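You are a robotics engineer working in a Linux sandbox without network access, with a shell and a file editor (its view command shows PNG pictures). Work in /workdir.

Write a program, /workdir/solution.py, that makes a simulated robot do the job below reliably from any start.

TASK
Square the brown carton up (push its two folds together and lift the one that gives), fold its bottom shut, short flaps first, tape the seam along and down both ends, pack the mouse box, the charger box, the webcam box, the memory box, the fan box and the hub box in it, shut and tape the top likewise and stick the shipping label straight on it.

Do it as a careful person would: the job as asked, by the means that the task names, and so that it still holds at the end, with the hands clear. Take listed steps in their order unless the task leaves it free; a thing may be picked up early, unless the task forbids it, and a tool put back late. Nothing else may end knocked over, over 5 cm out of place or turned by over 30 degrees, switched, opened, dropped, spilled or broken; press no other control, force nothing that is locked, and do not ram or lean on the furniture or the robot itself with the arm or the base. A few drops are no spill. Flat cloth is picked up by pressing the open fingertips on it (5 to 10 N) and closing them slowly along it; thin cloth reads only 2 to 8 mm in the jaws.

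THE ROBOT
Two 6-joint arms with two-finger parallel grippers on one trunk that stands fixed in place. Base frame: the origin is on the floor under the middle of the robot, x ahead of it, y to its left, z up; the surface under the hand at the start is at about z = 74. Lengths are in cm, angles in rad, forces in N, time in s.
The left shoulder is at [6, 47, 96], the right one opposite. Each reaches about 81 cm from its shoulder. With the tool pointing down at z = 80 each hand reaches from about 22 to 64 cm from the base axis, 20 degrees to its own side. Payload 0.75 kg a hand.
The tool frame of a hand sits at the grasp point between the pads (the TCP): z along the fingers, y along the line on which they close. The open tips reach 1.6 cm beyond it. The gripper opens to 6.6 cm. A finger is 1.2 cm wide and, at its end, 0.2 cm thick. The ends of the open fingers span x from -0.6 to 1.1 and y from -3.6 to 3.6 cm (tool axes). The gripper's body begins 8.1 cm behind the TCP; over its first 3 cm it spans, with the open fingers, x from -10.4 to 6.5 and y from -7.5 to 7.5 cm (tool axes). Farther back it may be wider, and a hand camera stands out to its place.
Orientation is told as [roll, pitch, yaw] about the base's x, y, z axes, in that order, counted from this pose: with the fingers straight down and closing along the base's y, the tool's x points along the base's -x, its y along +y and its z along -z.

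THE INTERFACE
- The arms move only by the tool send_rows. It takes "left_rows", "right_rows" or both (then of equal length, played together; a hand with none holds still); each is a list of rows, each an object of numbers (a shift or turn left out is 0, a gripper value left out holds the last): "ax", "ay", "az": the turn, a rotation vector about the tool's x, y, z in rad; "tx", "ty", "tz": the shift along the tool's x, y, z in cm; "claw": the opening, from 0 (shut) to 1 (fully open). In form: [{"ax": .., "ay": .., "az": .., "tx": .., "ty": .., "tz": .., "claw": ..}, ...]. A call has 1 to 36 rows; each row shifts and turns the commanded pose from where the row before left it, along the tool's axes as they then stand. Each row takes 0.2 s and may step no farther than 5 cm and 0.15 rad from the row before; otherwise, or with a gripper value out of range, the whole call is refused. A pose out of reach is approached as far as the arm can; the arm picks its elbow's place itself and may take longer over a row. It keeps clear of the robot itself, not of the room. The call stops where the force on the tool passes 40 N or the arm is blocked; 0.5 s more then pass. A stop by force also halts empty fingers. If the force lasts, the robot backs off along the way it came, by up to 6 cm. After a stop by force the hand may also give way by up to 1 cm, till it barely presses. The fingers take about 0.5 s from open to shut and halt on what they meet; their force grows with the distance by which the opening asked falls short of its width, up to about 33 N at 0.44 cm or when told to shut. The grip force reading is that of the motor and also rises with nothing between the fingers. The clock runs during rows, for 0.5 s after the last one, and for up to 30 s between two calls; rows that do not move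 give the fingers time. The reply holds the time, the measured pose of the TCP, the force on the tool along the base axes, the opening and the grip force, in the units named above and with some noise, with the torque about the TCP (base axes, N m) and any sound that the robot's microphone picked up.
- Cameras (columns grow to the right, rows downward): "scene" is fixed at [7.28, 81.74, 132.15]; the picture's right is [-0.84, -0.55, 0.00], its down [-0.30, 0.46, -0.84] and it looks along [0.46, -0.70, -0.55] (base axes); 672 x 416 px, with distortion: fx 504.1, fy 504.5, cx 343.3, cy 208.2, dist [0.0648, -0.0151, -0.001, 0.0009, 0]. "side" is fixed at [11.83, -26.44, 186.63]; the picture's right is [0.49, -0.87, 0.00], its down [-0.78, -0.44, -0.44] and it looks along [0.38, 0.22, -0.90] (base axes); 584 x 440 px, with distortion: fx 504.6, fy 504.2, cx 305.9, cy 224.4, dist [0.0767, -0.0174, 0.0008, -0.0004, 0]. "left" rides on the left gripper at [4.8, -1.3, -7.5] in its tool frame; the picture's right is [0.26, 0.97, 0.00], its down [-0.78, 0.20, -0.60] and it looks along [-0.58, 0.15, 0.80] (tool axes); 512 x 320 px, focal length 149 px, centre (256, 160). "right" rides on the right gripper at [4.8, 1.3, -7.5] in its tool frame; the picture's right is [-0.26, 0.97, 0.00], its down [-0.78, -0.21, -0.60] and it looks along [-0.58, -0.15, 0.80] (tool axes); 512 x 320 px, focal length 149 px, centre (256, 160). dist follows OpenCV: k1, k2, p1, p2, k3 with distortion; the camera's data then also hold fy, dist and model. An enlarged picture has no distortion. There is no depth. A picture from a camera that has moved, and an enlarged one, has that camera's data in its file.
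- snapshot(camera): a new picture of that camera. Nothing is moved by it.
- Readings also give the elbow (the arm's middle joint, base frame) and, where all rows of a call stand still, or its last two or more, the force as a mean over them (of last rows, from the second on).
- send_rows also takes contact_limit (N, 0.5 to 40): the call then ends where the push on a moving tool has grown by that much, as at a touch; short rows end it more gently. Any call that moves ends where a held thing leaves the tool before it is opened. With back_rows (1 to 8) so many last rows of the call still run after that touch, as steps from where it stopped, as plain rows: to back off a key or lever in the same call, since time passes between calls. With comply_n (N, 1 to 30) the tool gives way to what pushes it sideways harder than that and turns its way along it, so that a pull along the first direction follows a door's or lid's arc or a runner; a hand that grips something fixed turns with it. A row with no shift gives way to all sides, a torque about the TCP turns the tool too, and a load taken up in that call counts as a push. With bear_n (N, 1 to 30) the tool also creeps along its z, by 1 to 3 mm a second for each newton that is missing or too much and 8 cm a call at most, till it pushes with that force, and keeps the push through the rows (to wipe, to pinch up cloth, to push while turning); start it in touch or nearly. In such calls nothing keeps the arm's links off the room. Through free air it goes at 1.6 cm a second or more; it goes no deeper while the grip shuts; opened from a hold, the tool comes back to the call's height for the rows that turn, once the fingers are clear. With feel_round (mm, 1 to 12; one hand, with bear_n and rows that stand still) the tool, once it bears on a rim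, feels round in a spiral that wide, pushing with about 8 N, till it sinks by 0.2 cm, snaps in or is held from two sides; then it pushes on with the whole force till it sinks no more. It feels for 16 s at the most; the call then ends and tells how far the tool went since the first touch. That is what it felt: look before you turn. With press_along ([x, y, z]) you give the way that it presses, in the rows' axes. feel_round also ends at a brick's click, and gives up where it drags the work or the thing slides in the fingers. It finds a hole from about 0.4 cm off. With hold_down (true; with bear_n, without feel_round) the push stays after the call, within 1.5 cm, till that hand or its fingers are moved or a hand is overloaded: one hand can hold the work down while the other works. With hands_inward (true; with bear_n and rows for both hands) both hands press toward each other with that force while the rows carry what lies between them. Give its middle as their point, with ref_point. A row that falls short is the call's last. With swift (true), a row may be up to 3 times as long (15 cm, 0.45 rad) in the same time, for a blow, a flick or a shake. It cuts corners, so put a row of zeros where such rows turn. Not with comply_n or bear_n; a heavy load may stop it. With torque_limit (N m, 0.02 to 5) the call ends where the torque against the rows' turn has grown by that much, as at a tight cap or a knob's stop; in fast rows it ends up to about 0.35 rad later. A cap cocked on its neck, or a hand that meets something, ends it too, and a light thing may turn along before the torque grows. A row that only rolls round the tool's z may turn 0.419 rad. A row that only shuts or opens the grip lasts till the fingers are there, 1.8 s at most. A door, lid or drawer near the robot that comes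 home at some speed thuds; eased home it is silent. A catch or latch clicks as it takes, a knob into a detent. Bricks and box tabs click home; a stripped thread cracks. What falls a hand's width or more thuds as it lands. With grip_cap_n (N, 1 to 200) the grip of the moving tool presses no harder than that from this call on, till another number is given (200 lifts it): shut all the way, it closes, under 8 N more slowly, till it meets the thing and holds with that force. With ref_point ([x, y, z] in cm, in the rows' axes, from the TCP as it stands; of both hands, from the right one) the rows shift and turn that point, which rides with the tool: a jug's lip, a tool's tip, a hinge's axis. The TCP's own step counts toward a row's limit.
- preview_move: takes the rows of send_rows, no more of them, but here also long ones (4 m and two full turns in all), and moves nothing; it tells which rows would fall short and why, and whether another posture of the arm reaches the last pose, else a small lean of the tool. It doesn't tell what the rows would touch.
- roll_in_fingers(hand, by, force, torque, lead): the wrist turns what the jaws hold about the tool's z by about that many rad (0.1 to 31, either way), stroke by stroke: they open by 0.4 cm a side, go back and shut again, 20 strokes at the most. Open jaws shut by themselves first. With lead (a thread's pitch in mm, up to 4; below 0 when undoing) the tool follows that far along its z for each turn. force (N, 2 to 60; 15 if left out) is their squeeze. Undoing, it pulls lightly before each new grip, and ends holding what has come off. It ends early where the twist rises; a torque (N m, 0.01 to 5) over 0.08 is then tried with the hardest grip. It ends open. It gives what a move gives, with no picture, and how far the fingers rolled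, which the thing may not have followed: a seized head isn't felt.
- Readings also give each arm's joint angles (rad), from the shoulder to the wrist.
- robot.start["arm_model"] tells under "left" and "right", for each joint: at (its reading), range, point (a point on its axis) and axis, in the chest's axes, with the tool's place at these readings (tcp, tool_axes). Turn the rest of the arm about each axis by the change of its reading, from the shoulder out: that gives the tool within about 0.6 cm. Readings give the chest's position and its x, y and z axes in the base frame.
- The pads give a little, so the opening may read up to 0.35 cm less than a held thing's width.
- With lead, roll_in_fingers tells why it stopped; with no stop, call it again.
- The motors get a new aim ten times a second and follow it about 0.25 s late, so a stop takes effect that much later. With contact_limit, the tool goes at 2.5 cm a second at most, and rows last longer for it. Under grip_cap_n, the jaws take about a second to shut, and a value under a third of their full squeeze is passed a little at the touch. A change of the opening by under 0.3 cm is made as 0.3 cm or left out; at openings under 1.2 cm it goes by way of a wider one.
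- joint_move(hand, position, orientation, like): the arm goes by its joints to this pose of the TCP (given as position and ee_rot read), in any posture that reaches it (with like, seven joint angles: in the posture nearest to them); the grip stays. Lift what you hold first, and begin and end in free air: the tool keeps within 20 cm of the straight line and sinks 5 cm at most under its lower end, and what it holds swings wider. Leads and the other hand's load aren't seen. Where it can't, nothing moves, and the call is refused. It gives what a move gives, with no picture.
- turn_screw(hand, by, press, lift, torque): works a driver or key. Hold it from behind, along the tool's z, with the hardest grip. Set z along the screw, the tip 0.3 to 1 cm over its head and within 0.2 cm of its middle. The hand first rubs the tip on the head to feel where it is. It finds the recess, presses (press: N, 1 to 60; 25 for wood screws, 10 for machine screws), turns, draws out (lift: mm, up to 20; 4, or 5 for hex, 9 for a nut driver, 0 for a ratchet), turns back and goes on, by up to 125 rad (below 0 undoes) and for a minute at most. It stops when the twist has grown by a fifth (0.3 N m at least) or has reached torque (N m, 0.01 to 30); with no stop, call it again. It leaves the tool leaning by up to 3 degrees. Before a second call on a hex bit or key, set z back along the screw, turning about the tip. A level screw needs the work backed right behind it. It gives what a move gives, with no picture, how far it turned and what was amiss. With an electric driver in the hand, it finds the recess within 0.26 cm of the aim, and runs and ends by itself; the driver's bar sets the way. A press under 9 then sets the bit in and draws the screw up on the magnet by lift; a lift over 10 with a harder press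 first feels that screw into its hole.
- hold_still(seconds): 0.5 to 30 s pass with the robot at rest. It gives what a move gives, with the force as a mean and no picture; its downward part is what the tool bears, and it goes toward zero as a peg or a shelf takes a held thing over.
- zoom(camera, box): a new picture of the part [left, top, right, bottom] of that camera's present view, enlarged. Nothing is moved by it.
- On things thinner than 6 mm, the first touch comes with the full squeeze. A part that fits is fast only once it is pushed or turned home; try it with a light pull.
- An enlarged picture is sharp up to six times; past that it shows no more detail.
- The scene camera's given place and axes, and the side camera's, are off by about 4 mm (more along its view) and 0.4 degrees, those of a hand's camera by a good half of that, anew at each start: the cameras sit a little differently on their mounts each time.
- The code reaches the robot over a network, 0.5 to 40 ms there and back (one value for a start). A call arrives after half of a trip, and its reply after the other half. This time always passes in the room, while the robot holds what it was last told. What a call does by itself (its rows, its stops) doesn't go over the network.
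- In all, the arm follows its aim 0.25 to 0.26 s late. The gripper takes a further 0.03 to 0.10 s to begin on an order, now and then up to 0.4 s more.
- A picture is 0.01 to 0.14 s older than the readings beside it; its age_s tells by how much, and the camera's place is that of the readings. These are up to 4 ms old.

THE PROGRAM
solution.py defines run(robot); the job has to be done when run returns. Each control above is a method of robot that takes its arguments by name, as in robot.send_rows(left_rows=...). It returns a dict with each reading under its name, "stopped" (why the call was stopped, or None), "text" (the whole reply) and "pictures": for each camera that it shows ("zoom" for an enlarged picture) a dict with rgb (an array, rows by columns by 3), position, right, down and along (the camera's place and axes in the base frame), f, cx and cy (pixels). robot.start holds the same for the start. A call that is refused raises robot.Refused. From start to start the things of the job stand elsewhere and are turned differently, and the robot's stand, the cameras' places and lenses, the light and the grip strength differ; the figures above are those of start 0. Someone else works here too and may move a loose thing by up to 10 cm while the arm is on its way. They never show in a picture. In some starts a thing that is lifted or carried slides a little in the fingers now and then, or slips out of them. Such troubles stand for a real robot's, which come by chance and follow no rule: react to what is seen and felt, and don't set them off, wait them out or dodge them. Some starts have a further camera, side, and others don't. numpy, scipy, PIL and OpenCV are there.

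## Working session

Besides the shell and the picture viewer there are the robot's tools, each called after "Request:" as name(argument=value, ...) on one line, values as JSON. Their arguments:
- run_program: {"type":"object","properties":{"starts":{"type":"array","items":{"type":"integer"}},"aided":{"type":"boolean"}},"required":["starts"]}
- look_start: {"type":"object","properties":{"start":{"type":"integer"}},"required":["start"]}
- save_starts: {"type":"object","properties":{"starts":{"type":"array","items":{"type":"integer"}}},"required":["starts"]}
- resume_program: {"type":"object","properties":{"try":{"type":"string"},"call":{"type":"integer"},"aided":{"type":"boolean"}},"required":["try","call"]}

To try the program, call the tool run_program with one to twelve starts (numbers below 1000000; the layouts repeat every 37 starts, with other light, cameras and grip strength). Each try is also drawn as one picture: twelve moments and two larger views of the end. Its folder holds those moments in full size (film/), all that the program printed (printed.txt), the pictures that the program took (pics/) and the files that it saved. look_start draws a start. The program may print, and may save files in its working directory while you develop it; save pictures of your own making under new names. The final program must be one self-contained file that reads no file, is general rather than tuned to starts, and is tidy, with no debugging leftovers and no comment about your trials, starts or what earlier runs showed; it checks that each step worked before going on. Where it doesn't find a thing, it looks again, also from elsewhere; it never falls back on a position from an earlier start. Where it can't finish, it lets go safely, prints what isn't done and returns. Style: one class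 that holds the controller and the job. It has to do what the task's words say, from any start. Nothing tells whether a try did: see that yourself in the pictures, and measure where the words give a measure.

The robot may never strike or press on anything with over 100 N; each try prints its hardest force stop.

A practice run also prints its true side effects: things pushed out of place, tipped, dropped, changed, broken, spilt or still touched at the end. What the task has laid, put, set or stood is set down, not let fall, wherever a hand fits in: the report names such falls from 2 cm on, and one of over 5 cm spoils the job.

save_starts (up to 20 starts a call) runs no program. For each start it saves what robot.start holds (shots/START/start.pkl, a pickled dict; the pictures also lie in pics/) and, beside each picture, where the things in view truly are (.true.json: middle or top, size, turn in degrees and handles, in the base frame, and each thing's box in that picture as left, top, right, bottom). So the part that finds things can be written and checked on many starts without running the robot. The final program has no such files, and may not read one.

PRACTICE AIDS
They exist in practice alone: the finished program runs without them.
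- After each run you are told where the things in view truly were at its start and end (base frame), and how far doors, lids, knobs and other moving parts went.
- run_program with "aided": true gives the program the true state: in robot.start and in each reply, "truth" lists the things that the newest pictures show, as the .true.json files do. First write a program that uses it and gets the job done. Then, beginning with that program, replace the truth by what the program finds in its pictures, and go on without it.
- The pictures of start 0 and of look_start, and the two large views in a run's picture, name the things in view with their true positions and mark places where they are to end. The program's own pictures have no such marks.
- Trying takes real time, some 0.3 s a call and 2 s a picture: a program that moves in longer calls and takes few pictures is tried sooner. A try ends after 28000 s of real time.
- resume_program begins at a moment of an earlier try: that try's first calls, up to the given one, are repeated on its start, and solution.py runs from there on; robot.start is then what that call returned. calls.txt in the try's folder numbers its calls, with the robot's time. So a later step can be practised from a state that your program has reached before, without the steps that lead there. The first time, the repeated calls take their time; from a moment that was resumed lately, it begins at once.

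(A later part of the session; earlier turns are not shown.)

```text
truly, at the end (base frame, cm): brown carton middle [37.5, 25.4, 85.4], turned -59.0 degrees; mouse box middle [51.8, 58.4, 75.9], turned 60.0 degrees; brown carton inside top [37.1, 34.7, 85.2], turned -59.0 degrees; charger box middle [51.7, 49.4, 75.7], turned 59.0 degrees; webcam box middle [32.3, 60.1, 76.3], turned 150.0 degrees; memory box middle [31.8, 48.2, 75.0], turned -36.0 degrees; fan box middle [47.4, 42.0, 75.2], turned -90.0 degrees; hub box middle [39.8, 55.5, 75.2], turned -90.0 degrees; shipping label middle [63.7, -44.0, 81.5], turned -117.0 degrees; brown carton left wall middle [33.1, 32.6, 96.5], turned to 91.2 degrees (shut 90.0, open 0.0); brown carton left bottom flap middle [37.1, 35.0, 92.5], turned to 89.9 degrees (shut 90.0, open 0.0); brown carton back wall middle [29.0, 39.4, 85.4], turned to 88.8 degrees (shut 90.0, open 0.0); brown carton back bottom flap middle [35.4, 38.5, 85.5], turned to 89.6 degrees (shut 90.0, open 0.0); brown carton left top flap middle [25.6, 28.0, 96.5], turned to 0.1 degrees (shut 90.0, open 0.0); brown carton back top flap middle [21.2, 34.5, 85.4], turned to 1.2 degrees (shut 90.0, open 0.0); brown carton front bottom flap middle [39.7, 31.5, 85.3], turned to 90.2 degrees (shut 90.0, open 0.0)
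truly, parts that move: brown carton back bottom flap turns from 90 (shut) to 0 (open) degrees: 0 at the start, -2.8 to 90.3 on the way, 89.6 at the end; brown carton right bottom flap turns from 90 (shut) to 0 (open) degrees: -0 at the start, -0 to 141.1 on the way, 89.9 at the end; brown carton back wall turns from 90 (shut) to 0 (open) degrees: 178 at the start, 45 to 178 on the way, 88.8 at the end; brown carton front bottom flap turns from 90 (shut) to 0 (open) degrees: 0 at the start, -1 to 90.3 on the way, 90.2 at the end; brown carton left bottom flap turns from 90 (shut) to 0 (open) degrees: 0 at the start, 0 to 142.6 on the way, 89.9 at the end; brown carton left wall turns from 90 (shut) to 0 (open) degrees: 2 at the start, 2 to 101.6 on the way, 91.2 at the end; brown carton left top flap turns from 90 (shut) to 0 (open) degrees: 0 at the start, 0 to 0.1 on the way, 0.1 at the end; brown carton front top flap turns from 90 (shut) to 0 (open) degrees: 0 at the start, -1.3 to 7.4 on the way, 2.5 at the end
Trouble: the arm stopped short (stopped in row 23 (right hand): the held thing left the tool; the commanded pose is now the measured one)
Trouble: the gun is not to be seen
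Trouble: the gun is not to be seen
Trouble: the gun is not to be seen
Trouble: the gun is not to be seen
Trouble: the arm stopped short (stopped in row 14 (left hand): the force on the tool passed its limit at 48 N (the readings are from after the stop); the commanded pose is now the measured one)
Not done: shut and tape the bottom; turn the carton over; spread its long flaps; pack the hub box; pack the fan box; pack the memory box; pack the webcam box; pack the mouse box; pack the charger box; fold the short top flaps; push the carton to the tape gun; shut and tape the top; peel the label off; lay it on the carton; press it down; take the hands away

start 436: the program ran to its end; ended at 1205 s after 745 calls; force stops 0; side effects: none; picture: runs/132_start436/film.png
truly, at the start (base frame, cm): brown carton middle [29.1, 9.5, 74.2], turned -84.0 degrees; mouse box middle [37.3, 31.6, 75.9], turned 145.0 degrees; brown carton inside top [24.7, 9.0, 82.3], turned -84.0 degrees; charger box middle [59.5, 39.1, 75.7], turned 117.0 degrees; webcam box middle [54.4, 5.7, 76.3], turned -129.0 degrees; memory box middle [40.9, 48.8, 75.0], turned 78.0 degrees; fan box middle [63.4, 26.6, 75.2], turned 158.0 degrees; hub box middle [49.1, 21.9, 75.2], turned -41.0 degrees; shipping label middle [37.5, -44.7, 81.5], turned -105.0 degrees; brown carton back wall middle [30.9, -6.4, 75.1], turned to 178.0 degrees (shut 90.0, open 0.0); brown carton back bottom flap middle [21.8, -7.4, 75.1], turned to 0.0 degrees (shut 90.0, open 0.0); brown carton back top flap middle [39.9, -5.4, 75.1], turned to 0.0 degrees (shut 90.0, open 0.0); brown carton left wall middle [28.8, 12.5, 74.8], turned to 2.0 degrees (shut 90.0, open 0.0); brown carton front bottom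 flap middle [20.0, 8.5, 74.2], turned to 0.0 degrees (shut 90.0, open 0.0); brown carton left bottom flap middle [20.1, 11.5, 74.8], turned to 0.0 degrees (shut 90.0, open 0.0); brown carton front top flap middle [38.2, 10.5, 74.2], turned to 0.0 degrees (shut 90.0, open 0.0)
truly, at the end (base frame, cm): brown carton middle [37.4, -13.1, 79.2], turned 179.0 degrees; mouse box middle [37.4, -8.2, 76.2], turned 179.0 degrees; charger box middle [37.5, -7.7, 79.8], turned 178.0 degrees; webcam box middle [38.1, 0.3, 77.0], turned 87.0 degrees; memory box middle [31.0, -6.5, 75.7], turned 179.0 degrees; fan box middle [44.4, -9.4, 75.9], turned 178.0 degrees; hub box middle [43.7, -1.7, 75.9], turned -3.0 degrees; shipping label middle [37.9, -8.9, 84.5], turned -91.0 degrees; label feeder middle [40.0, -45.4, 77.7], turned -105.0 degrees
truly, parts that move: brown carton back wall turns from 90 (shut) to 0 (open) degrees: 178 at the start, 45 to 178 on the way, 89.5 at the end; brown carton back bottom flap turns from 90 (shut) to 0 (open) degrees: 0 at the start, -2.5 to 90.3 on the way, 90 at the end; brown carton back top flap turns from 90 (shut) to 0 (open) degrees: 0 at the start, -151.1 to 90.3 on the way, 90.2 at the end; brown carton left wall turns from 90 (shut) to 0 (open) degrees: 2 at the start, 2 to 95.2 on the way, 90.5 at the end; brown carton front bottom flap turns from 90 (shut) to 0 (open) degrees: 0 at the start, -1.2 to 90.3 on the way, 90 at the end; brown carton left bottom flap turns from 90 (shut) to 0 (open) degrees: 0 at the start, 0 to 142 on the way, 89.7 at the end; brown carton front top flap turns from 90 (shut) to 0 (open) degrees: 0 at the start, -155.4 to 90.3 on the way, 90.2 at the end; brown carton left top flap turns from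 90 (shut) to 0 (open) degrees: 0 at the start, 0 to 144.3 on the way, 89.9 at the end

start 437: the program ran to its end; ended at 1250 s after 783 calls; force stops 0; side effects: none; picture: runs/132_start437/film.png
truly, at the start (base frame, cm): brown carton middle [45.2, 17.3, 74.2], turned -92.0 degrees; mouse box middle [32.7, 36.4, 75.9], turned 46.0 degrees; brown carton inside top [40.7, 17.5, 82.3], turned -92.0 degrees; charger box middle [32.3, 59.6, 75.7], turned -149.0 degrees; webcam box middle [46.5, 38.4, 76.3], turned -137.0 degrees; memory box middle [54.6, 61.0, 75.0], turned 110.0 degrees; fan box middle [56.0, 36.6, 75.2], turned 7.0 degrees; hub box middle [49.0, 51.2, 75.2], turned -24.0 degrees; shipping label middle [43.2, -32.7, 81.5], turned -106.0 degrees; brown carton back bottom flap middle [35.4, 1.7, 75.1], turned to 0.0 degrees (shut 90.0, open 0.0); brown carton right bottom flap middle [35.7, -1.3, 74.5], turned to -0.0 degrees (shut 90.0, open 0.0); brown carton back wall middle [44.5, 1.4, 75.1], turned to 178.0 degrees (shut 90.0, open 0.0); brown carton front bottom flap middle [36.1, 17.7, 74.2], turned to 0.0 degrees (shut 90.0, open 0.0); brown carton left bottom flap middle [36.6, 20.7, 74.8], turned to 0.0 degrees (shut 90.0, open 0.0); red tape gun middle [43.1, -16.9, 76.9], turned -2.0 degrees; brown carton back top flap middle [53.7, 1.0, 75.1], turned to 0.0 degrees (shut 90.0, open 0.0)
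truly, at the end (base frame, cm): brown carton middle [36.9, -11.4, 79.2], turned 179.0 degrees; mouse box middle [36.9, -6.4, 76.2], turned 179.0 degrees; brown carton inside top [37.0, -3.2, 74.8], turned 179.0 degrees; charger box middle [37.3, -5.9, 79.8], turned -1.0 degrees; webcam box middle [37.6, 2.1, 77.0], turned 87.0 degrees; memory box middle [30.6, -4.7, 75.7], turned -1.0 degrees; fan box middle [43.9, -7.5, 75.9], turned 180.0 degrees; hub box middle [43.1, -0.6, 75.9], turned -5.0 degrees; shipping label middle [37.1, -7.4, 84.5], turned -92.0 degrees; label feeder middle [45.3, -34.2, 77.7], turned -99.0 degrees
truly, parts that move: brown carton back bottom flap turns from 90 (shut) to 0 (open) degrees: 0 at the start, -2.5 to 90.3 on the way, 90 at the end; brown carton right bottom flap turns from 90 (shut) to 0 (open) degrees: -0 at the start, -0 to 142.8 on the way, 89.7 at the end; brown carton back wall turns from 90 (shut) to 0 (open) degrees: 178 at the start, 45 to 178 on the way, 89.5 at the end; brown carton front bottom flap turns from 90 (shut) to 0 (open) degrees: 0 at the start, -1 to 90.3 on the way, 90 at the end; brown carton left bottom flap turns from 90 (shut) to 0 (open) degrees: 0 at the start, 0 to 142.2 on the way, 89.7 at the end; brown carton back top flap turns from 90 (shut) to 0 (open) degrees: 0 at the start, -151 to 90.3 on the way, 90.1 at the end; brown carton left wall turns from 90 (shut) to 0 (open) degrees: 2 at the start, 2 to 99.1 on the way, 90.5 at the end; brown carton left top flap turns from 90 (shut) to 0 (open) degrees: 0 at the start, 0 to 143.8 on the way, 89.9 at the end

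start 438: the program ran to its end; ended at 1249 s after 768 calls; force stops 0; side effects: none; picture: runs/132_start438/film.png
truly, at the start (base frame, cm): brown carton middle [38.7, 2.1, 74.2], turned -83.0 degrees; mouse box middle [32.7, 25.1, 75.9], turned 75.0 degrees; brown carton inside top [34.3, 1.5, 82.3], turned -83.0 degrees; charger box middle [37.8, 40.5, 75.7], turned 50.0 degrees; webcam box middle [59.0, 5.0, 76.3], turned 77.0 degrees; memory box middle [54.7, 32.7, 75.0], turned 18.0 degrees; fan box middle [43.7, 26.1, 75.2], turned -59.0 degrees; hub box middle [68.9, 28.3, 75.2], turned 31.0 degrees; shipping label middle [47.4, -51.8, 81.5], turned -118.0 degrees; brown carton left bottom flap middle [29.6, 4.0, 74.8], turned to 0.0 degrees (shut 90.0, open 0.0); brown carton front bottom flap middle [29.6, 1.0, 74.2], turned to 0.0 degrees (shut 90.0, open 0.0); brown carton back bottom flap middle [31.6, -14.9, 75.1], turned to 0.0 degrees (shut 90.0, open 0.0); brown carton left wall middle [38.3, 5.1, 74.8], turned to 2.0 degrees (shut 90.0, open 0.0); brown carton back wall middle [40.7, -13.8, 75.1], turned to 178.0 degrees (shut 90.0, open 0.0); brown carton left top flap middle [47.0, 6.2, 74.8], turned to 0.0 degrees (shut 90.0, open 0.0); brown carton front top flap middle [47.8, 3.2, 74.2], turned to 0.0 degrees (shut 90.0, open 0.0)
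truly, at the end (base frame, cm): brown carton middle [36.9, -13.6, 79.2], turned 178.0 degrees; mouse box middle [36.9, -8.3, 76.2], turned 179.0 degrees; brown carton inside top [37.1, -5.4, 74.8], turned 178.0 degrees; charger box middle [36.9, -7.9, 79.8], turned 178.0 degrees; webcam box middle [37.7, -0.1, 76.8], turned 86.0 degrees; memory box middle [30.8, -6.3, 75.7], turned 177.0 degrees; fan box middle [43.8, -9.6, 75.9], turned -92.0 degrees; hub box middle [43.3, -2.3, 75.9], turned -3.0 degrees; shipping label middle [37.1, -9.3, 84.5], turned -91.0 degrees; label feeder middle [49.7, -53.0, 77.7], turned -118.0 degrees; red tape gun middle [44.4, -34.2, 76.9], turned -3.0 degrees
truly, parts that move: brown carton left bottom flap turns from 90 (shut) to 0 (open) degrees: 0 at the start, 0 to 141.8 on the way, 89.7 at the end; brown carton front bottom flap turns from 90 (shut) to 0 (open) degrees: 0 at the start, -0.9 to 90.3 on the way, 90 at the end; brown carton back bottom flap turns from 90 (shut) to 0 (open) degrees: 0 at the start, -3 to 90.3 on the way, 90 at the end; brown carton left wall turns from 90 (shut) to 0 (open) degrees: 2 at the start, 2 to 99.9 on the way, 90.5 at the end; brown carton back wall turns from 90 (shut) to 0 (open) degrees: 178 at the start, 45 to 178 on the way, 89.5 at the end; brown carton left top flap turns from 90 (shut) to 0 (open) degrees: 0 at the start, 0 to 146.1 on the way, 89.9 at the end; brown carton front top flap turns from 90 (shut) to 0 (open) degrees: 0 at the start, -149.3 to 90.3 on the way, 90.2 at the end; brown carton back top flap turns from 90 (shut) to 0 (open) degrees: 0 at the start, -152.7 to 90.3 on the way, 90.2 at the end

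start 439: the program ran to its end; ended at 1259 s after 766 calls; force stops 0; side effects: none; picture: runs/132_start439/film.png
truly, at the start (base frame, cm): brown carton middle [48.0, 13.0, 74.2], turned -90.0 degrees; mouse box middle [39.2, 36.4, 75.9], turned -58.0 degrees; brown carton inside top [43.5, 13.0, 82.3], turned -90.0 degrees; charger box middle [69.1, 36.7, 75.7], turned 52.0 degrees; webcam box middle [66.1, 10.4, 76.3], turned -180.0 degrees; memory box middle [58.6, 48.7, 75.0], turned -139.0 degrees; fan box middle [50.9, 37.2, 75.2], turned 28.0 degrees; hub box middle [72.0, 44.9, 75.2], turned 85.0 degrees; shipping label middle [58.5, -37.5, 81.5], turned -90.0 degrees; brown carton back bottom flap middle [38.9, -3.0, 75.1], turned to 0.0 degrees (shut 90.0, open 0.0); brown carton front bottom flap middle [38.9, 13.0, 74.2], turned to 0.0 degrees (shut 90.0, open 0.0); brown carton left bottom flap middle [39.3, 16.0, 74.8], turned to 0.0 degrees (shut 90.0, open 0.0); brown carton back wall middle [48.0, -3.0, 75.1], turned to 178.0 degrees (shut 90.0, open 0.0); brown carton left wall middle [48.0, 16.0, 74.8], turned to 2.0 degrees (shut 90.0, open 0.0); brown carton back top flap middle [57.1, -3.0, 75.1], turned to 0.0 degrees (shut 90.0, open 0.0); red tape gun middle [49.9, -22.4, 76.9], turned 0.0 degrees
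truly, at the end (base frame, cm): brown carton middle [37.3, -13.2, 79.2], turned 180.0 degrees; mouse box middle [37.2, -8.2, 76.2], turned -1.0 degrees; brown carton inside top [37.4, -5.0, 74.8], turned 180.0 degrees; charger box middle [37.3, -7.3, 79.8], turned 180.0 degrees; webcam box middle [37.8, 0.3, 77.0], turned 88.0 degrees; memory box middle [30.9, -6.4, 75.7], turned -3.0 degrees; fan box middle [44.4, -9.0, 75.9], turned -180.0 degrees; hub box middle [43.5, -1.9, 75.9], turned 176.0 degrees; shipping label middle [38.0, -9.0, 84.5], turned -90.0 degrees
truly, parts that move: brown carton back bottom flap turns from 90 (shut) to 0 (open) degrees: 0 at the start, -2.6 to 90.3 on the way, 90 at the end; brown carton front bottom flap turns from 90 (shut) to 0 (open) degrees: 0 at the start, -1.4 to 90.3 on the way, 90 at the end; brown carton left bottom flap turns from 90 (shut) to 0 (open) degrees: 0 at the start, 0 to 142.8 on the way, 89.7 at the end; brown carton back wall turns from 90 (shut) to 0 (open) degrees: 178 at the start, 45 to 178 on the way, 89.2 at the end; brown carton left wall turns from 90 (shut) to 0 (open) degrees: 2 at the start, 2 to 98.9 on the way, 90.8 at the end; brown carton back top flap turns from 90 (shut) to 0 (open) degrees: 0 at the start, -150 to 89.8 on the way, 89.7 at the end; brown carton left top flap turns from 90 (shut) to 0 (open) degrees: 0 at the start, 0 to 143.4 on the way, 89.9 at the end; brown carton front top flap turns from 90 (shut) to 0 (open) degrees: 0 at the start, -151.8 to 90.3 on the way, 90.2 at the end

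start 440: the program ran to its end; ended at 1402 s after 774 calls; force stops 0; side effects: none; picture: runs/132_start440/film.png
truly, at the start (base frame, cm): brown carton middle [43.0, 3.0, 74.2], turned -90.0 degrees; mouse box middle [32.8, 34.7, 75.9], turned -63.0 degrees; brown carton inside top [38.5, 3.0, 82.3], turned -90.0 degrees; charger box middle [46.7, 23.9, 75.7], turned -116.0 degrees; webcam box middle [62.1, 9.5, 76.3], turned -88.0 degrees; memory box middle [59.5, 31.5, 75.0], turned -46.0 degrees; fan box middle [53.1, 41.4, 75.2], turned 65.0 degrees; hub box middle [57.2, 20.2, 75.2], turned 110.0 degrees; shipping label middle [53.5, -47.5, 81.5], turned -90.0 degrees; brown carton back bottom flap middle [33.9, -13.0, 75.1], turned to 0.0 degrees (shut 90.0, open 0.0); brown carton back wall middle [43.0, -13.0, 75.1], turned to 178.0 degrees (shut 90.0, open 0.0); brown carton right bottom flap middle [34.3, -16.0, 74.5], turned to -0.0 degrees (shut 90.0, open 0.0); brown carton right wall middle [43.0, -16.0, 74.5], turned to 2.0 degrees (shut 90.0, open 0.0); brown carton front bottom flap middle [33.9, 3.0, 74.2], turned to 0.0 degrees (shut 90.0, open 0.0); brown carton left bottom flap middle [34.3, 6.0, 74.8], turned to 0.0 degrees (shut 90.0, open 0.0); brown carton left wall middle [43.0, 6.0, 74.8], turned to 2.0 degrees (shut 90.0, open 0.0)
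truly, at the end (base frame, cm): brown carton middle [35.3, -2.4, 79.2], turned -175.0 degrees; mouse box middle [32.8, 34.7, 75.9], turned -63.0 degrees; brown carton inside top [34.6, 5.7, 74.8], turned -175.0 degrees; charger box middle [35.3, 54.2, 75.7], turned -29.0 degrees; webcam box middle [59.3, 53.0, 76.3], turned -149.0 degrees; memory box middle [26.1, 3.9, 75.7], turned 3.0 degrees; fan box middle [40.3, 2.1, 75.9], turned -179.0 degrees; hub box middle [37.0, 9.2, 75.8], turned -174.0 degrees; shipping label middle [53.5, -47.5, 81.5], turned -90.0 degrees; brown carton left top flap middle [46.0, 6.7, 88.0], turned to -0.9 degrees (shut 90.0, open 0.0); brown carton left wall middle [45.9, 6.7, 79.2], turned to 91.1 degrees (shut 90.0, open 0.0); brown carton left bottom flap middle [41.9, 6.4, 74.6], turned to 89.8 degrees (shut 90.0, open 0.0); brown carton back top flap middle [33.9, 17.9, 84.5], turned to -87.8 degrees (shut 90.0, open 0.0); brown carton back wall middle [34.3, 13.9, 79.2], turned to 88.9 degrees (shut 90.0, open 0.0); brown carton front top flap middle [35.6, -6.5, 84.4], turned to -89.1 degrees (shut 90.0, open 0.0); brown carton back bottom flap middle [34.6, 9.8, 74.2], turned to 90.0 degrees (shut 90.0, open 0.0)
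truly, parts that move: brown carton back bottom flap turns from 90 (shut) to 0 (open) degrees: 0 at the start, -3.6 to 90.3 on the way, 90 at the end; brown carton back wall turns from 90 (shut) to 0 (open) degrees: 178 at the start, 45 to 178 on the way, 88.9 at the end; brown carton right bottom flap turns from 90 (shut) to 0 (open) degrees: -0 at the start, -0 to 141.7 on the way, 89.8 at the end; brown carton right wall turns from 90 (shut) to 0 (open) degrees: 2 at the start, 2 to 135 on the way, 91.1 at the end; brown carton front bottom flap turns from 90 (shut) to 0 (open) degrees: 0 at the start, -1.7 to 90.3 on the way, 90.1 at the end; brown carton left bottom flap turns from 90 (shut) to 0 (open) degrees: 0 at the start, 0 to 142.5 on the way, 89.8 at the end; brown carton left wall turns from 90 (shut) to 0 (open) degrees: 2 at the start, 2 to 100.6 on the way, 91.1 at the end; brown carton left top flap turns from 90 (shut) to 0 (open) degrees: 0 at the start, -4.4 to 1.1 on the way, -0.9 at the end
Trouble: the memory box does not lie at its place in the carton
Trouble: the left hand is held up
Trouble: the memory is not to be seen
Trouble: the memory is not to be seen
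Trouble: the memory is not to be seen
Trouble: the memory is not to be seen
Trouble: the flap is not in the fingers
Not done: pack the memory box; pack the webcam box; pack the mouse box; pack the charger box; fold the short top flaps; push the carton to the tape gun; shut and tape the top; peel the label off; lay it on the carton; press it down; take the hands away

start 441: the program ran to its end; ended at 1239 s after 778 calls; force stops 0; side effects: none; picture: runs/132_start441/film.png
truly, at the start (base frame, cm): brown carton middle [43.0, 13.0, 74.2], turned -90.0 degrees; mouse box middle [45.8, 31.6, 75.9], turned 117.0 degrees; brown carton inside top [38.5, 13.0, 82.3], turned -90.0 degrees; charger box middle [64.3, 48.5, 75.7], turned 137.0 degrees; webcam box middle [57.3, 34.5, 76.3], turned -94.0 degrees; memory box middle [34.5, 37.6, 75.0], turned 113.0 degrees; fan box middle [66.4, 32.4, 75.2], turned -76.0 degrees; hub box middle [52.4, 48.4, 75.2], turned -117.0 degrees; shipping label middle [53.5, -37.5, 81.5], turned -90.0 degrees; brown carton back bottom flap middle [33.9, -3.0, 75.1], turned to 0.0 degrees (shut 90.0, open 0.0); brown carton front bottom flap middle [33.9, 13.0, 74.2], turned to 0.0 degrees (shut 90.0, open 0.0); brown carton back wall middle [43.0, -3.0, 75.1], turned to 178.0 degrees (shut 90.0, open 0.0); brown carton left bottom flap middle [34.3, 16.0, 74.8], turned to 0.0 degrees (shut 90.0, open 0.0); brown carton left wall middle [43.0, 16.0, 74.8], turned to 2.0 degrees (shut 90.0, open 0.0); brown carton back top flap middle [52.1, -3.0, 75.1], turned to 0.0 degrees (shut 90.0, open 0.0); brown carton front top flap middle [52.1, 13.0, 74.2], turned to 0.0 degrees (shut 90.0, open 0.0)
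truly, at the end (base frame, cm): brown carton middle [37.6, -13.5, 79.2], turned 179.0 degrees; mouse box middle [37.6, -8.1, 76.2], turned -1.0 degrees; brown carton inside top [37.7, -5.3, 74.8], turned 179.0 degrees; charger box middle [37.6, -7.6, 79.8], turned 179.0 degrees; webcam box middle [38.3, 0.1, 77.0], turned 88.0 degrees; memory box middle [31.4, -6.5, 75.7], turned -179.0 degrees; fan box middle [44.4, -9.1, 75.9], turned -3.0 degrees; hub box middle [43.7, -1.7, 75.9], turned 2.0 degrees; shipping label middle [38.1, -8.9, 84.5], turned -90.0 degrees; label feeder middle [56.1, -37.5, 77.7], turned -90.0 degrees
truly, parts that move: brown carton back bottom flap turns from 90 (shut) to 0 (open) degrees: 0 at the start, -2.4 to 90.2 on the way, 90 at the end; brown carton front bottom flap turns from 90 (shut) to 0 (open) degrees: 0 at the start, -1.2 to 90.3 on the way, 90 at the end; brown carton back wall turns from 90 (shut) to 0 (open) degrees: 178 at the start, 45 to 178 on the way, 89.7 at the end; brown carton left bottom flap turns from 90 (shut) to 0 (open) degrees: 0 at the start, 0 to 142.6 on the way, 89.7 at the end; brown carton left wall turns from 90 (shut) to 0 (open) degrees: 2 at the start, 2 to 96.1 on the way, 90.3 at the end; brown carton back top flap turns from 90 (shut) to 0 (open) degrees: 0 at the start, -151.9 to 90.3 on the way, 90.2 at the end; brown carton front top flap turns from 90 (shut) to 0 (open) degrees: 0 at the start, -153 to 90.3 on the way, 90.2 at the end; brown carton left top flap turns from 90 (shut) to 0 (open) degrees: 0 at the start, 0 to 144.7 on the way, 89.9 at the end

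start 442: the program ran to its end; ended at 1459 s after 872 calls; force stops 0; side effects: none; picture: runs/132_start442/film.png
truly, at the start (base frame, cm): brown carton middle [37.7, 14.5, 74.2], turned -68.0 degrees; mouse box middle [32.7, 34.0, 75.9], turned 49.0 degrees; brown carton inside top [33.6, 12.8, 82.3], turned -68.0 degrees; charger box middle [34.7, 50.3, 75.7], turned -103.0 degrees; webcam box middle [56.1, 37.3, 76.3], turned 147.0 degrees; memory box middle [46.5, 42.2, 75.0], turned 18.0 degrees; fan box middle [61.0, 11.8, 75.2], turned 82.0 degrees; hub box middle [67.7, 37.1, 75.2], turned 104.0 degrees; shipping label middle [54.6, -40.7, 81.5], turned -92.0 degrees; brown carton back bottom flap middle [35.3, -3.7, 75.1], turned to 0.0 degrees (shut 90.0, open 0.0); brown carton front bottom flap middle [29.3, 11.1, 74.2], turned to 0.0 degrees (shut 90.0, open 0.0); brown carton left bottom flap middle [28.5, 14.0, 74.8], turned to 0.0 degrees (shut 90.0, open 0.0); brown carton back wall middle [43.7, -0.3, 75.1], turned to 178.0 degrees (shut 90.0, open 0.0); brown carton left wall middle [36.6, 17.3, 74.8], turned to 2.0 degrees (shut 90.0, open 0.0); brown carton back top flap middle [52.2, 3.1, 75.1], turned to 0.0 degrees (shut 90.0, open 0.0); brown carton front top flap middle [46.2, 17.9, 74.2], turned to 0.0 degrees (shut 90.0, open 0.0)
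truly, at the end (base frame, cm): brown carton middle [36.7, -13.0, 79.2], turned 179.0 degrees; mouse box middle [36.8, -6.8, 76.2], turned 178.0 degrees; charger box middle [37.0, -7.6, 79.8], turned -2.0 degrees; webcam box middle [37.6, 0.5, 76.8], turned -92.0 degrees; memory box middle [30.6, -5.8, 75.7], turned 179.0 degrees; fan box middle [43.9, -9.0, 75.9], turned 91.0 degrees; hub box middle [43.0, -1.5, 75.9], turned 176.0 degrees; shipping label middle [37.3, -8.8, 84.5], turned -90.0 degrees; label feeder middle [57.3, -40.8, 77.7], turned -92.0 degrees
truly, parts that move: brown carton back bottom flap turns from 90 (shut) to 0 (open) degrees: 0 at the start, -3.5 to 90.3 on the way, 90 at the end; brown carton front bottom flap turns from 90 (shut) to 0 (open) degrees: 0 at the start, -1 to 90.3 on the way, 90 at the end; brown carton left bottom flap turns from 90 (shut) to 0 (open) degrees: 0 at the start, 0 to 143.6 on the way, 89.7 at the end; brown carton back wall turns from 90 (shut) to 0 (open) degrees: 178 at the start, 45 to 178 on the way, 88.5 at the end; brown carton left wall turns from 90 (shut) to 0 (open) degrees: 2 at the start, 2 to 100.5 on the way, 91.5 at the end; brown carton back top flap turns from 90 (shut) to 0 (open) degrees: 0 at the start, -148.4 to 90.3 on the way, 90 at the end; brown carton front top flap turns from 90 (shut) to 0 (open) degrees: 0 at the start, -153.1 to 90.3 on the way, 90.2 at the end; brown carton left top flap turns from 90 (shut) to 0 (open) degrees: 0 at the start, 0 to 144.5 on the way, 89.9 at the end
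Trouble: a pose is out of reach
Trouble: the label does not lie straight on the carton
Trouble: the label does not lie straight on the carton
Trouble: the label does not lie straight on the carton
Trouble: the label does not lie straight on the carton
Trouble: the label does not lie straight on the carton
Trouble: the label does not lie straight on the carton
Not done: press it down; take the hands away

start 443: the program ran to its end; ended at 1191 s after 729 calls; force stops 0; side effects: none; picture: runs/132_start443/film.png
truly, at the start (base frame, cm): brown carton middle [48.6, 2.2, 74.2], turned -83.0 degrees; mouse box middle [36.1, 22.0, 75.9], turned 35.0 degrees; brown carton inside top [44.2, 1.6, 82.3], turned -83.0 degrees; charger box middle [46.6, 42.5, 75.7], turned -170.0 degrees; webcam box middle [56.9, 41.5, 76.3], turned -153.0 degrees; memory box middle [34.6, 38.0, 75.0], turned -79.0 degrees; fan box middle [66.8, 27.6, 75.2], turned 159.0 degrees; hub box middle [50.4, 22.1, 75.2], turned 138.0 degrees; shipping label middle [67.1, -38.8, 81.5], turned -88.0 degrees; brown carton left bottom flap middle [39.5, 4.1, 74.8], turned to 0.0 degrees (shut 90.0, open 0.0); brown carton front bottom flap middle [39.5, 1.0, 74.2], turned to 0.0 degrees (shut 90.0, open 0.0); brown carton back bottom flap middle [41.5, -14.8, 75.1], turned to 0.0 degrees (shut 90.0, open 0.0); brown carton left wall middle [48.2, 5.2, 74.8], turned to 2.0 degrees (shut 90.0, open 0.0); brown carton right bottom flap middle [42.3, -17.8, 74.5], turned to -0.0 degrees (shut 90.0, open 0.0); brown carton back wall middle [50.6, -13.7, 75.1], turned to 178.0 degrees (shut 90.0, open 0.0); brown carton right wall middle [51.0, -16.7, 74.5], turned to 2.0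 degrees (shut 90.0, open 0.0)
truly, at the end (base frame, cm): brown carton middle [37.9, -13.8, 79.2], turned -180.0 degrees; mouse box middle [38.0, -8.6, 76.2], turned -180.0 degrees; charger box middle [38.0, -8.0, 79.8], turned 0.0 degrees; webcam box middle [38.4, -0.2, 77.0], turned 89.0 degrees; memory box middle [31.6, -7.1, 75.7], turned 0.0 degrees; fan box middle [44.9, -9.4, 75.9], turned 179.0 degrees; hub box middle [43.8, -2.2, 75.9], turned -179.0 degrees; shipping label middle [38.6, -10.0, 84.5], turned -90.0 degrees; red tape gun middle [44.3, -37.0, 76.9], turned -17.0 degrees
truly, parts that move: brown carton left bottom flap turns from 90 (shut) to 0 (open) degrees: 0 at the start, 0 to 142 on the way, 89.7 at the end; brown carton front bottom flap turns from 90 (shut) to 0 (open) degrees: 0 at the start, -1.2 to 90.3 on the way, 90 at the end; brown carton back bottom flap turns from 90 (shut) to 0 (open) degrees: 0 at the start, -2.5 to 90.3 on the way, 90 at the end; brown carton left wall turns from 90 (shut) to 0 (open) degrees: 2 at the start, 2 to 97.1 on the way, 90.7 at the end; brown carton right bottom flap turns from 90 (shut) to 0 (open) degrees: -0 at the start, -0 to 141.9 on the way, 89.7 at the end; brown carton back wall turns from 90 (shut) to 0 (open) degrees: 178 at the start, 45 to 178 on the way, 89.3 at the end; brown carton right wall turns from 90 (shut) to 0 (open) degrees: 2 at the start, 2 to 135 on the way, 90.7 at the end; brown carton left top flap turns from 90 (shut) to 0 (open) degrees: 0 at the start, 0 to 146.1 on the way, 89.9 at the end
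```

```bash
cd /workdir && ./sm 132 | grep -v "MISS feeder" | cut -c1-260 | head -120
```

```text
== 132_start432: STEP 20 take the hands away  call 785 t 1241 real 1209 | END call 785 t 1241 real 1209
   101 MISS charger charger [54.77 16.31 75.7 ] yaw -73.1 q0.74 c0.33 moved 5.1 | err [0.37 0.11 0.  ] 17.9 tilt 0 | hover:1286 close_in:1294 take_box:1462
== 132_start433: STEP 20 take the hands away  call 779 t 1233 real 1226 | END call 779 t 1233 real 1226
== 132_start434: STEP 20 take the hands away  call 930 t 1637 real 1500 | END call 930 t 1637 real 1500
ERROR 4 237 RuntimeError('a short flap does not stay down') ['fold_bottom_short_flaps:1779', 'fold_short_flap:1771']
   446 MISS hub hub [35.88 53.87 75.2 ] yaw -28.9 q0.75 c0.19 moved 0.2 | err [ 0.18 -0.13  0.  ] 0.1 tilt 0 | hover:1286 close_in:1294 take_box:1462
  STOPPED 608 stopped in row 3 (left hand): the held thing left the tool; the commanded pose is now the measured one
ERROR 12 608 RuntimeError('the arm stopped short (stopped in row 3 (left hand): the held thing left the tool; the commanded pose is now the measured one)') ['pack:1565', 'take_box:1475', 'move:1075', 'heed:965']
   616 MISS mouse mouse [44.11 39.88 75.9 ] yaw -63.1 q0.45 c0.19 moved 2.8 | err [0.71 2.98 0.  ] 30.9 tilt 0 | <genexpr>:1245 spot_fallen:1246 find_fallen:1276
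   616 MISS mouse mouse [34.01 39.1  76.8 ] yaw -22.0 q0.81 c0.14 moved 9.4 | err [-9.39  2.2   0.9 ] -18.0 tilt 0 | <genexpr>:1245 spot_fallen:1246 find_fallen:1276
== 132_start435: STEP 5 shut and tape the bottom  call 619 t 1108 real 1080 | END call 663 t 1170 real 1139
  STOPPED 353 stopped in row 23 (right hand): the held thing left the tool; the commanded pose is now the measured one
ERROR 5 353 RuntimeError('the arm stopped short (stopped in row 23 (right hand): the held thing left the tool; the commanded pose is now the measured one)') ['tape_seam:2088', 'put_gun_back:1985', 'move_gun:1966', 'move:1075', 'he
   360 MISS gun gun [ 68.48 -42.2   76.9 ] yaw -71.4 q0.75 c0.04 moved 32.9 | err [ 38.48 -19.4   -1.2 ] -52.4 tilt 90 | <genexpr>:1245 spot_fallen:1246 find_fallen:1276
   360 MISS gun gun [ 30.42 -18.46  77.8 ] yaw 41.1 q0.49 c0.06 moved 12.2 | err [ 0.42  4.34 -0.3 ] 60.1 tilt 90 | <genexpr>:1245 spot_fallen:1246 find_fallen:1276
   360 MISS gun gun [ 47.93 -57.42  80.1 ] yaw 100.9 q0.69 c0.08 moved 31.9 | err [ 17.93 -34.62   2.  ] 119.9 tilt 90 | <genexpr>:1245 spot_fallen:1246 find_fallen:1276
   380 MISS gun gun [ 39.23 -26.91  76.9 ] yaw -13.5 q0.56 c-0.04 moved 0.4 | err [ 9.03 -4.01 -1.4 ] 5.5 tilt 90 | hover:1286 close_in:1294 grip_gun:1933
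== 132_start436: STEP 20 take the hands away  call 745 t 1205 real 1191 | END call 745 t 1205 real 1191
== 132_start437: STEP 20 take the hands away  call 783 t 1250 real 1253 | END call 783 t 1250 real 1253
== 132_start438: STEP 20 take the hands away  call 768 t 1248 real 1207 | END call 768 t 1248 real 1207
== 132_start439: STEP 20 take the hands away  call 765 t 1258 real 1221 | END call 765 t 1258 real 1221
  REFUSED joint_move it found no way there; nothing moved
== 132_start440: STEP 10 pack the memory box  call 716 t 1268 real 1189 | END call 774 t 1402 real 1282
   425 MISS fan fan [56.99 41.93 75.2 ] yaw 66.4 q0.59 c0.15 moved 3.7 | err [-2.01  0.43  0.  ] -1.6 tilt 0 | close_in:1297 take_box:1462 pack:1565
ERROR 10 506 RuntimeError('the memory box does not lie at its place in the carton') ['pack:1589', 'check_packed:1614']
ERROR 10 517 RuntimeError('the left hand is held up') ['pack:1561', 'move_box:1535', 'take_box:1462', 'close_in:1296', 'settle:1025']
   529 MISS memory memory [28.86  7.44 75.8 ] yaw 91.6 q0.85 c-0.02 moved 3.7 | err [3.66 3.34 0.1 ] -0.4 tilt 0 | hover:1286 close_in:1294 take_box:1462
   531 MISS memory memory [25.18  4.11 75.8 ] yaw 85.2 q0.87 c0.20 moved 6.2 | err [-0.02  0.01  0.1 ] -6.8 tilt 0 | hover:1286 close_in:1294 take_box:1462
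   571 MISS memory memory [36.   56.75 75.  ] yaw 169.6 q0.65 c0.09 moved 52.2 | err [10.8  52.65 -0.7 ] -12.4 tilt 0 | <genexpr>:1245 spot_fallen:1246 hover:1286
== 132_start441: STEP 20 take the hands away  call 778 t 1238 real 1224 | END call 778 t 1238 real 1224
   385 MISS hub hub [48.97 43.17 75.2 ] yaw -33.0 q0.51 c0.04 moved 3.5 | err [1.47 2.27 0.  ] 3.0 tilt 0 | hover:1286 close_in:1294 take_box:1462
== 132_start442: STEP 19 press it down  call 852 t 1416 real 1294 | END call 872 t 1459 real 1318
   416 MISS fan fan [59.59 52.65 75.2 ] yaw 84.4 q0.32 c-0.02 moved 0.1 | err [5.09 5.35 0.  ] -2.6 tilt 0 | close_in:1297 take_box:1462 pack:1565
ERROR 9 418 RuntimeError('a pose is out of reach') ['pack:1565', 'take_box:1462', 'close_in:1294', 'hover:1285', 'approach:1170']
   768 MISS label label [40.35 -6.62 84.55] yaw 7.9 q0.67 c0.24 moved 3.5 | err [3.05 2.18 0.05] 7.9 | press_label:2154
ERROR 19 768 RuntimeError('the label does not lie straight on the carton') ['press_label:2156']
   787 MISS label label [40.79 -7.09 84.55] yaw 6.6 q0.76 c0.09 moved 3.6 | err [3.49 1.71 0.05] 6.6 | press_label:2154
== 132_start443: STEP 20 take the hands away  call 729 t 1190 real 1175 | END call 729 t 1190 real 1175
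```

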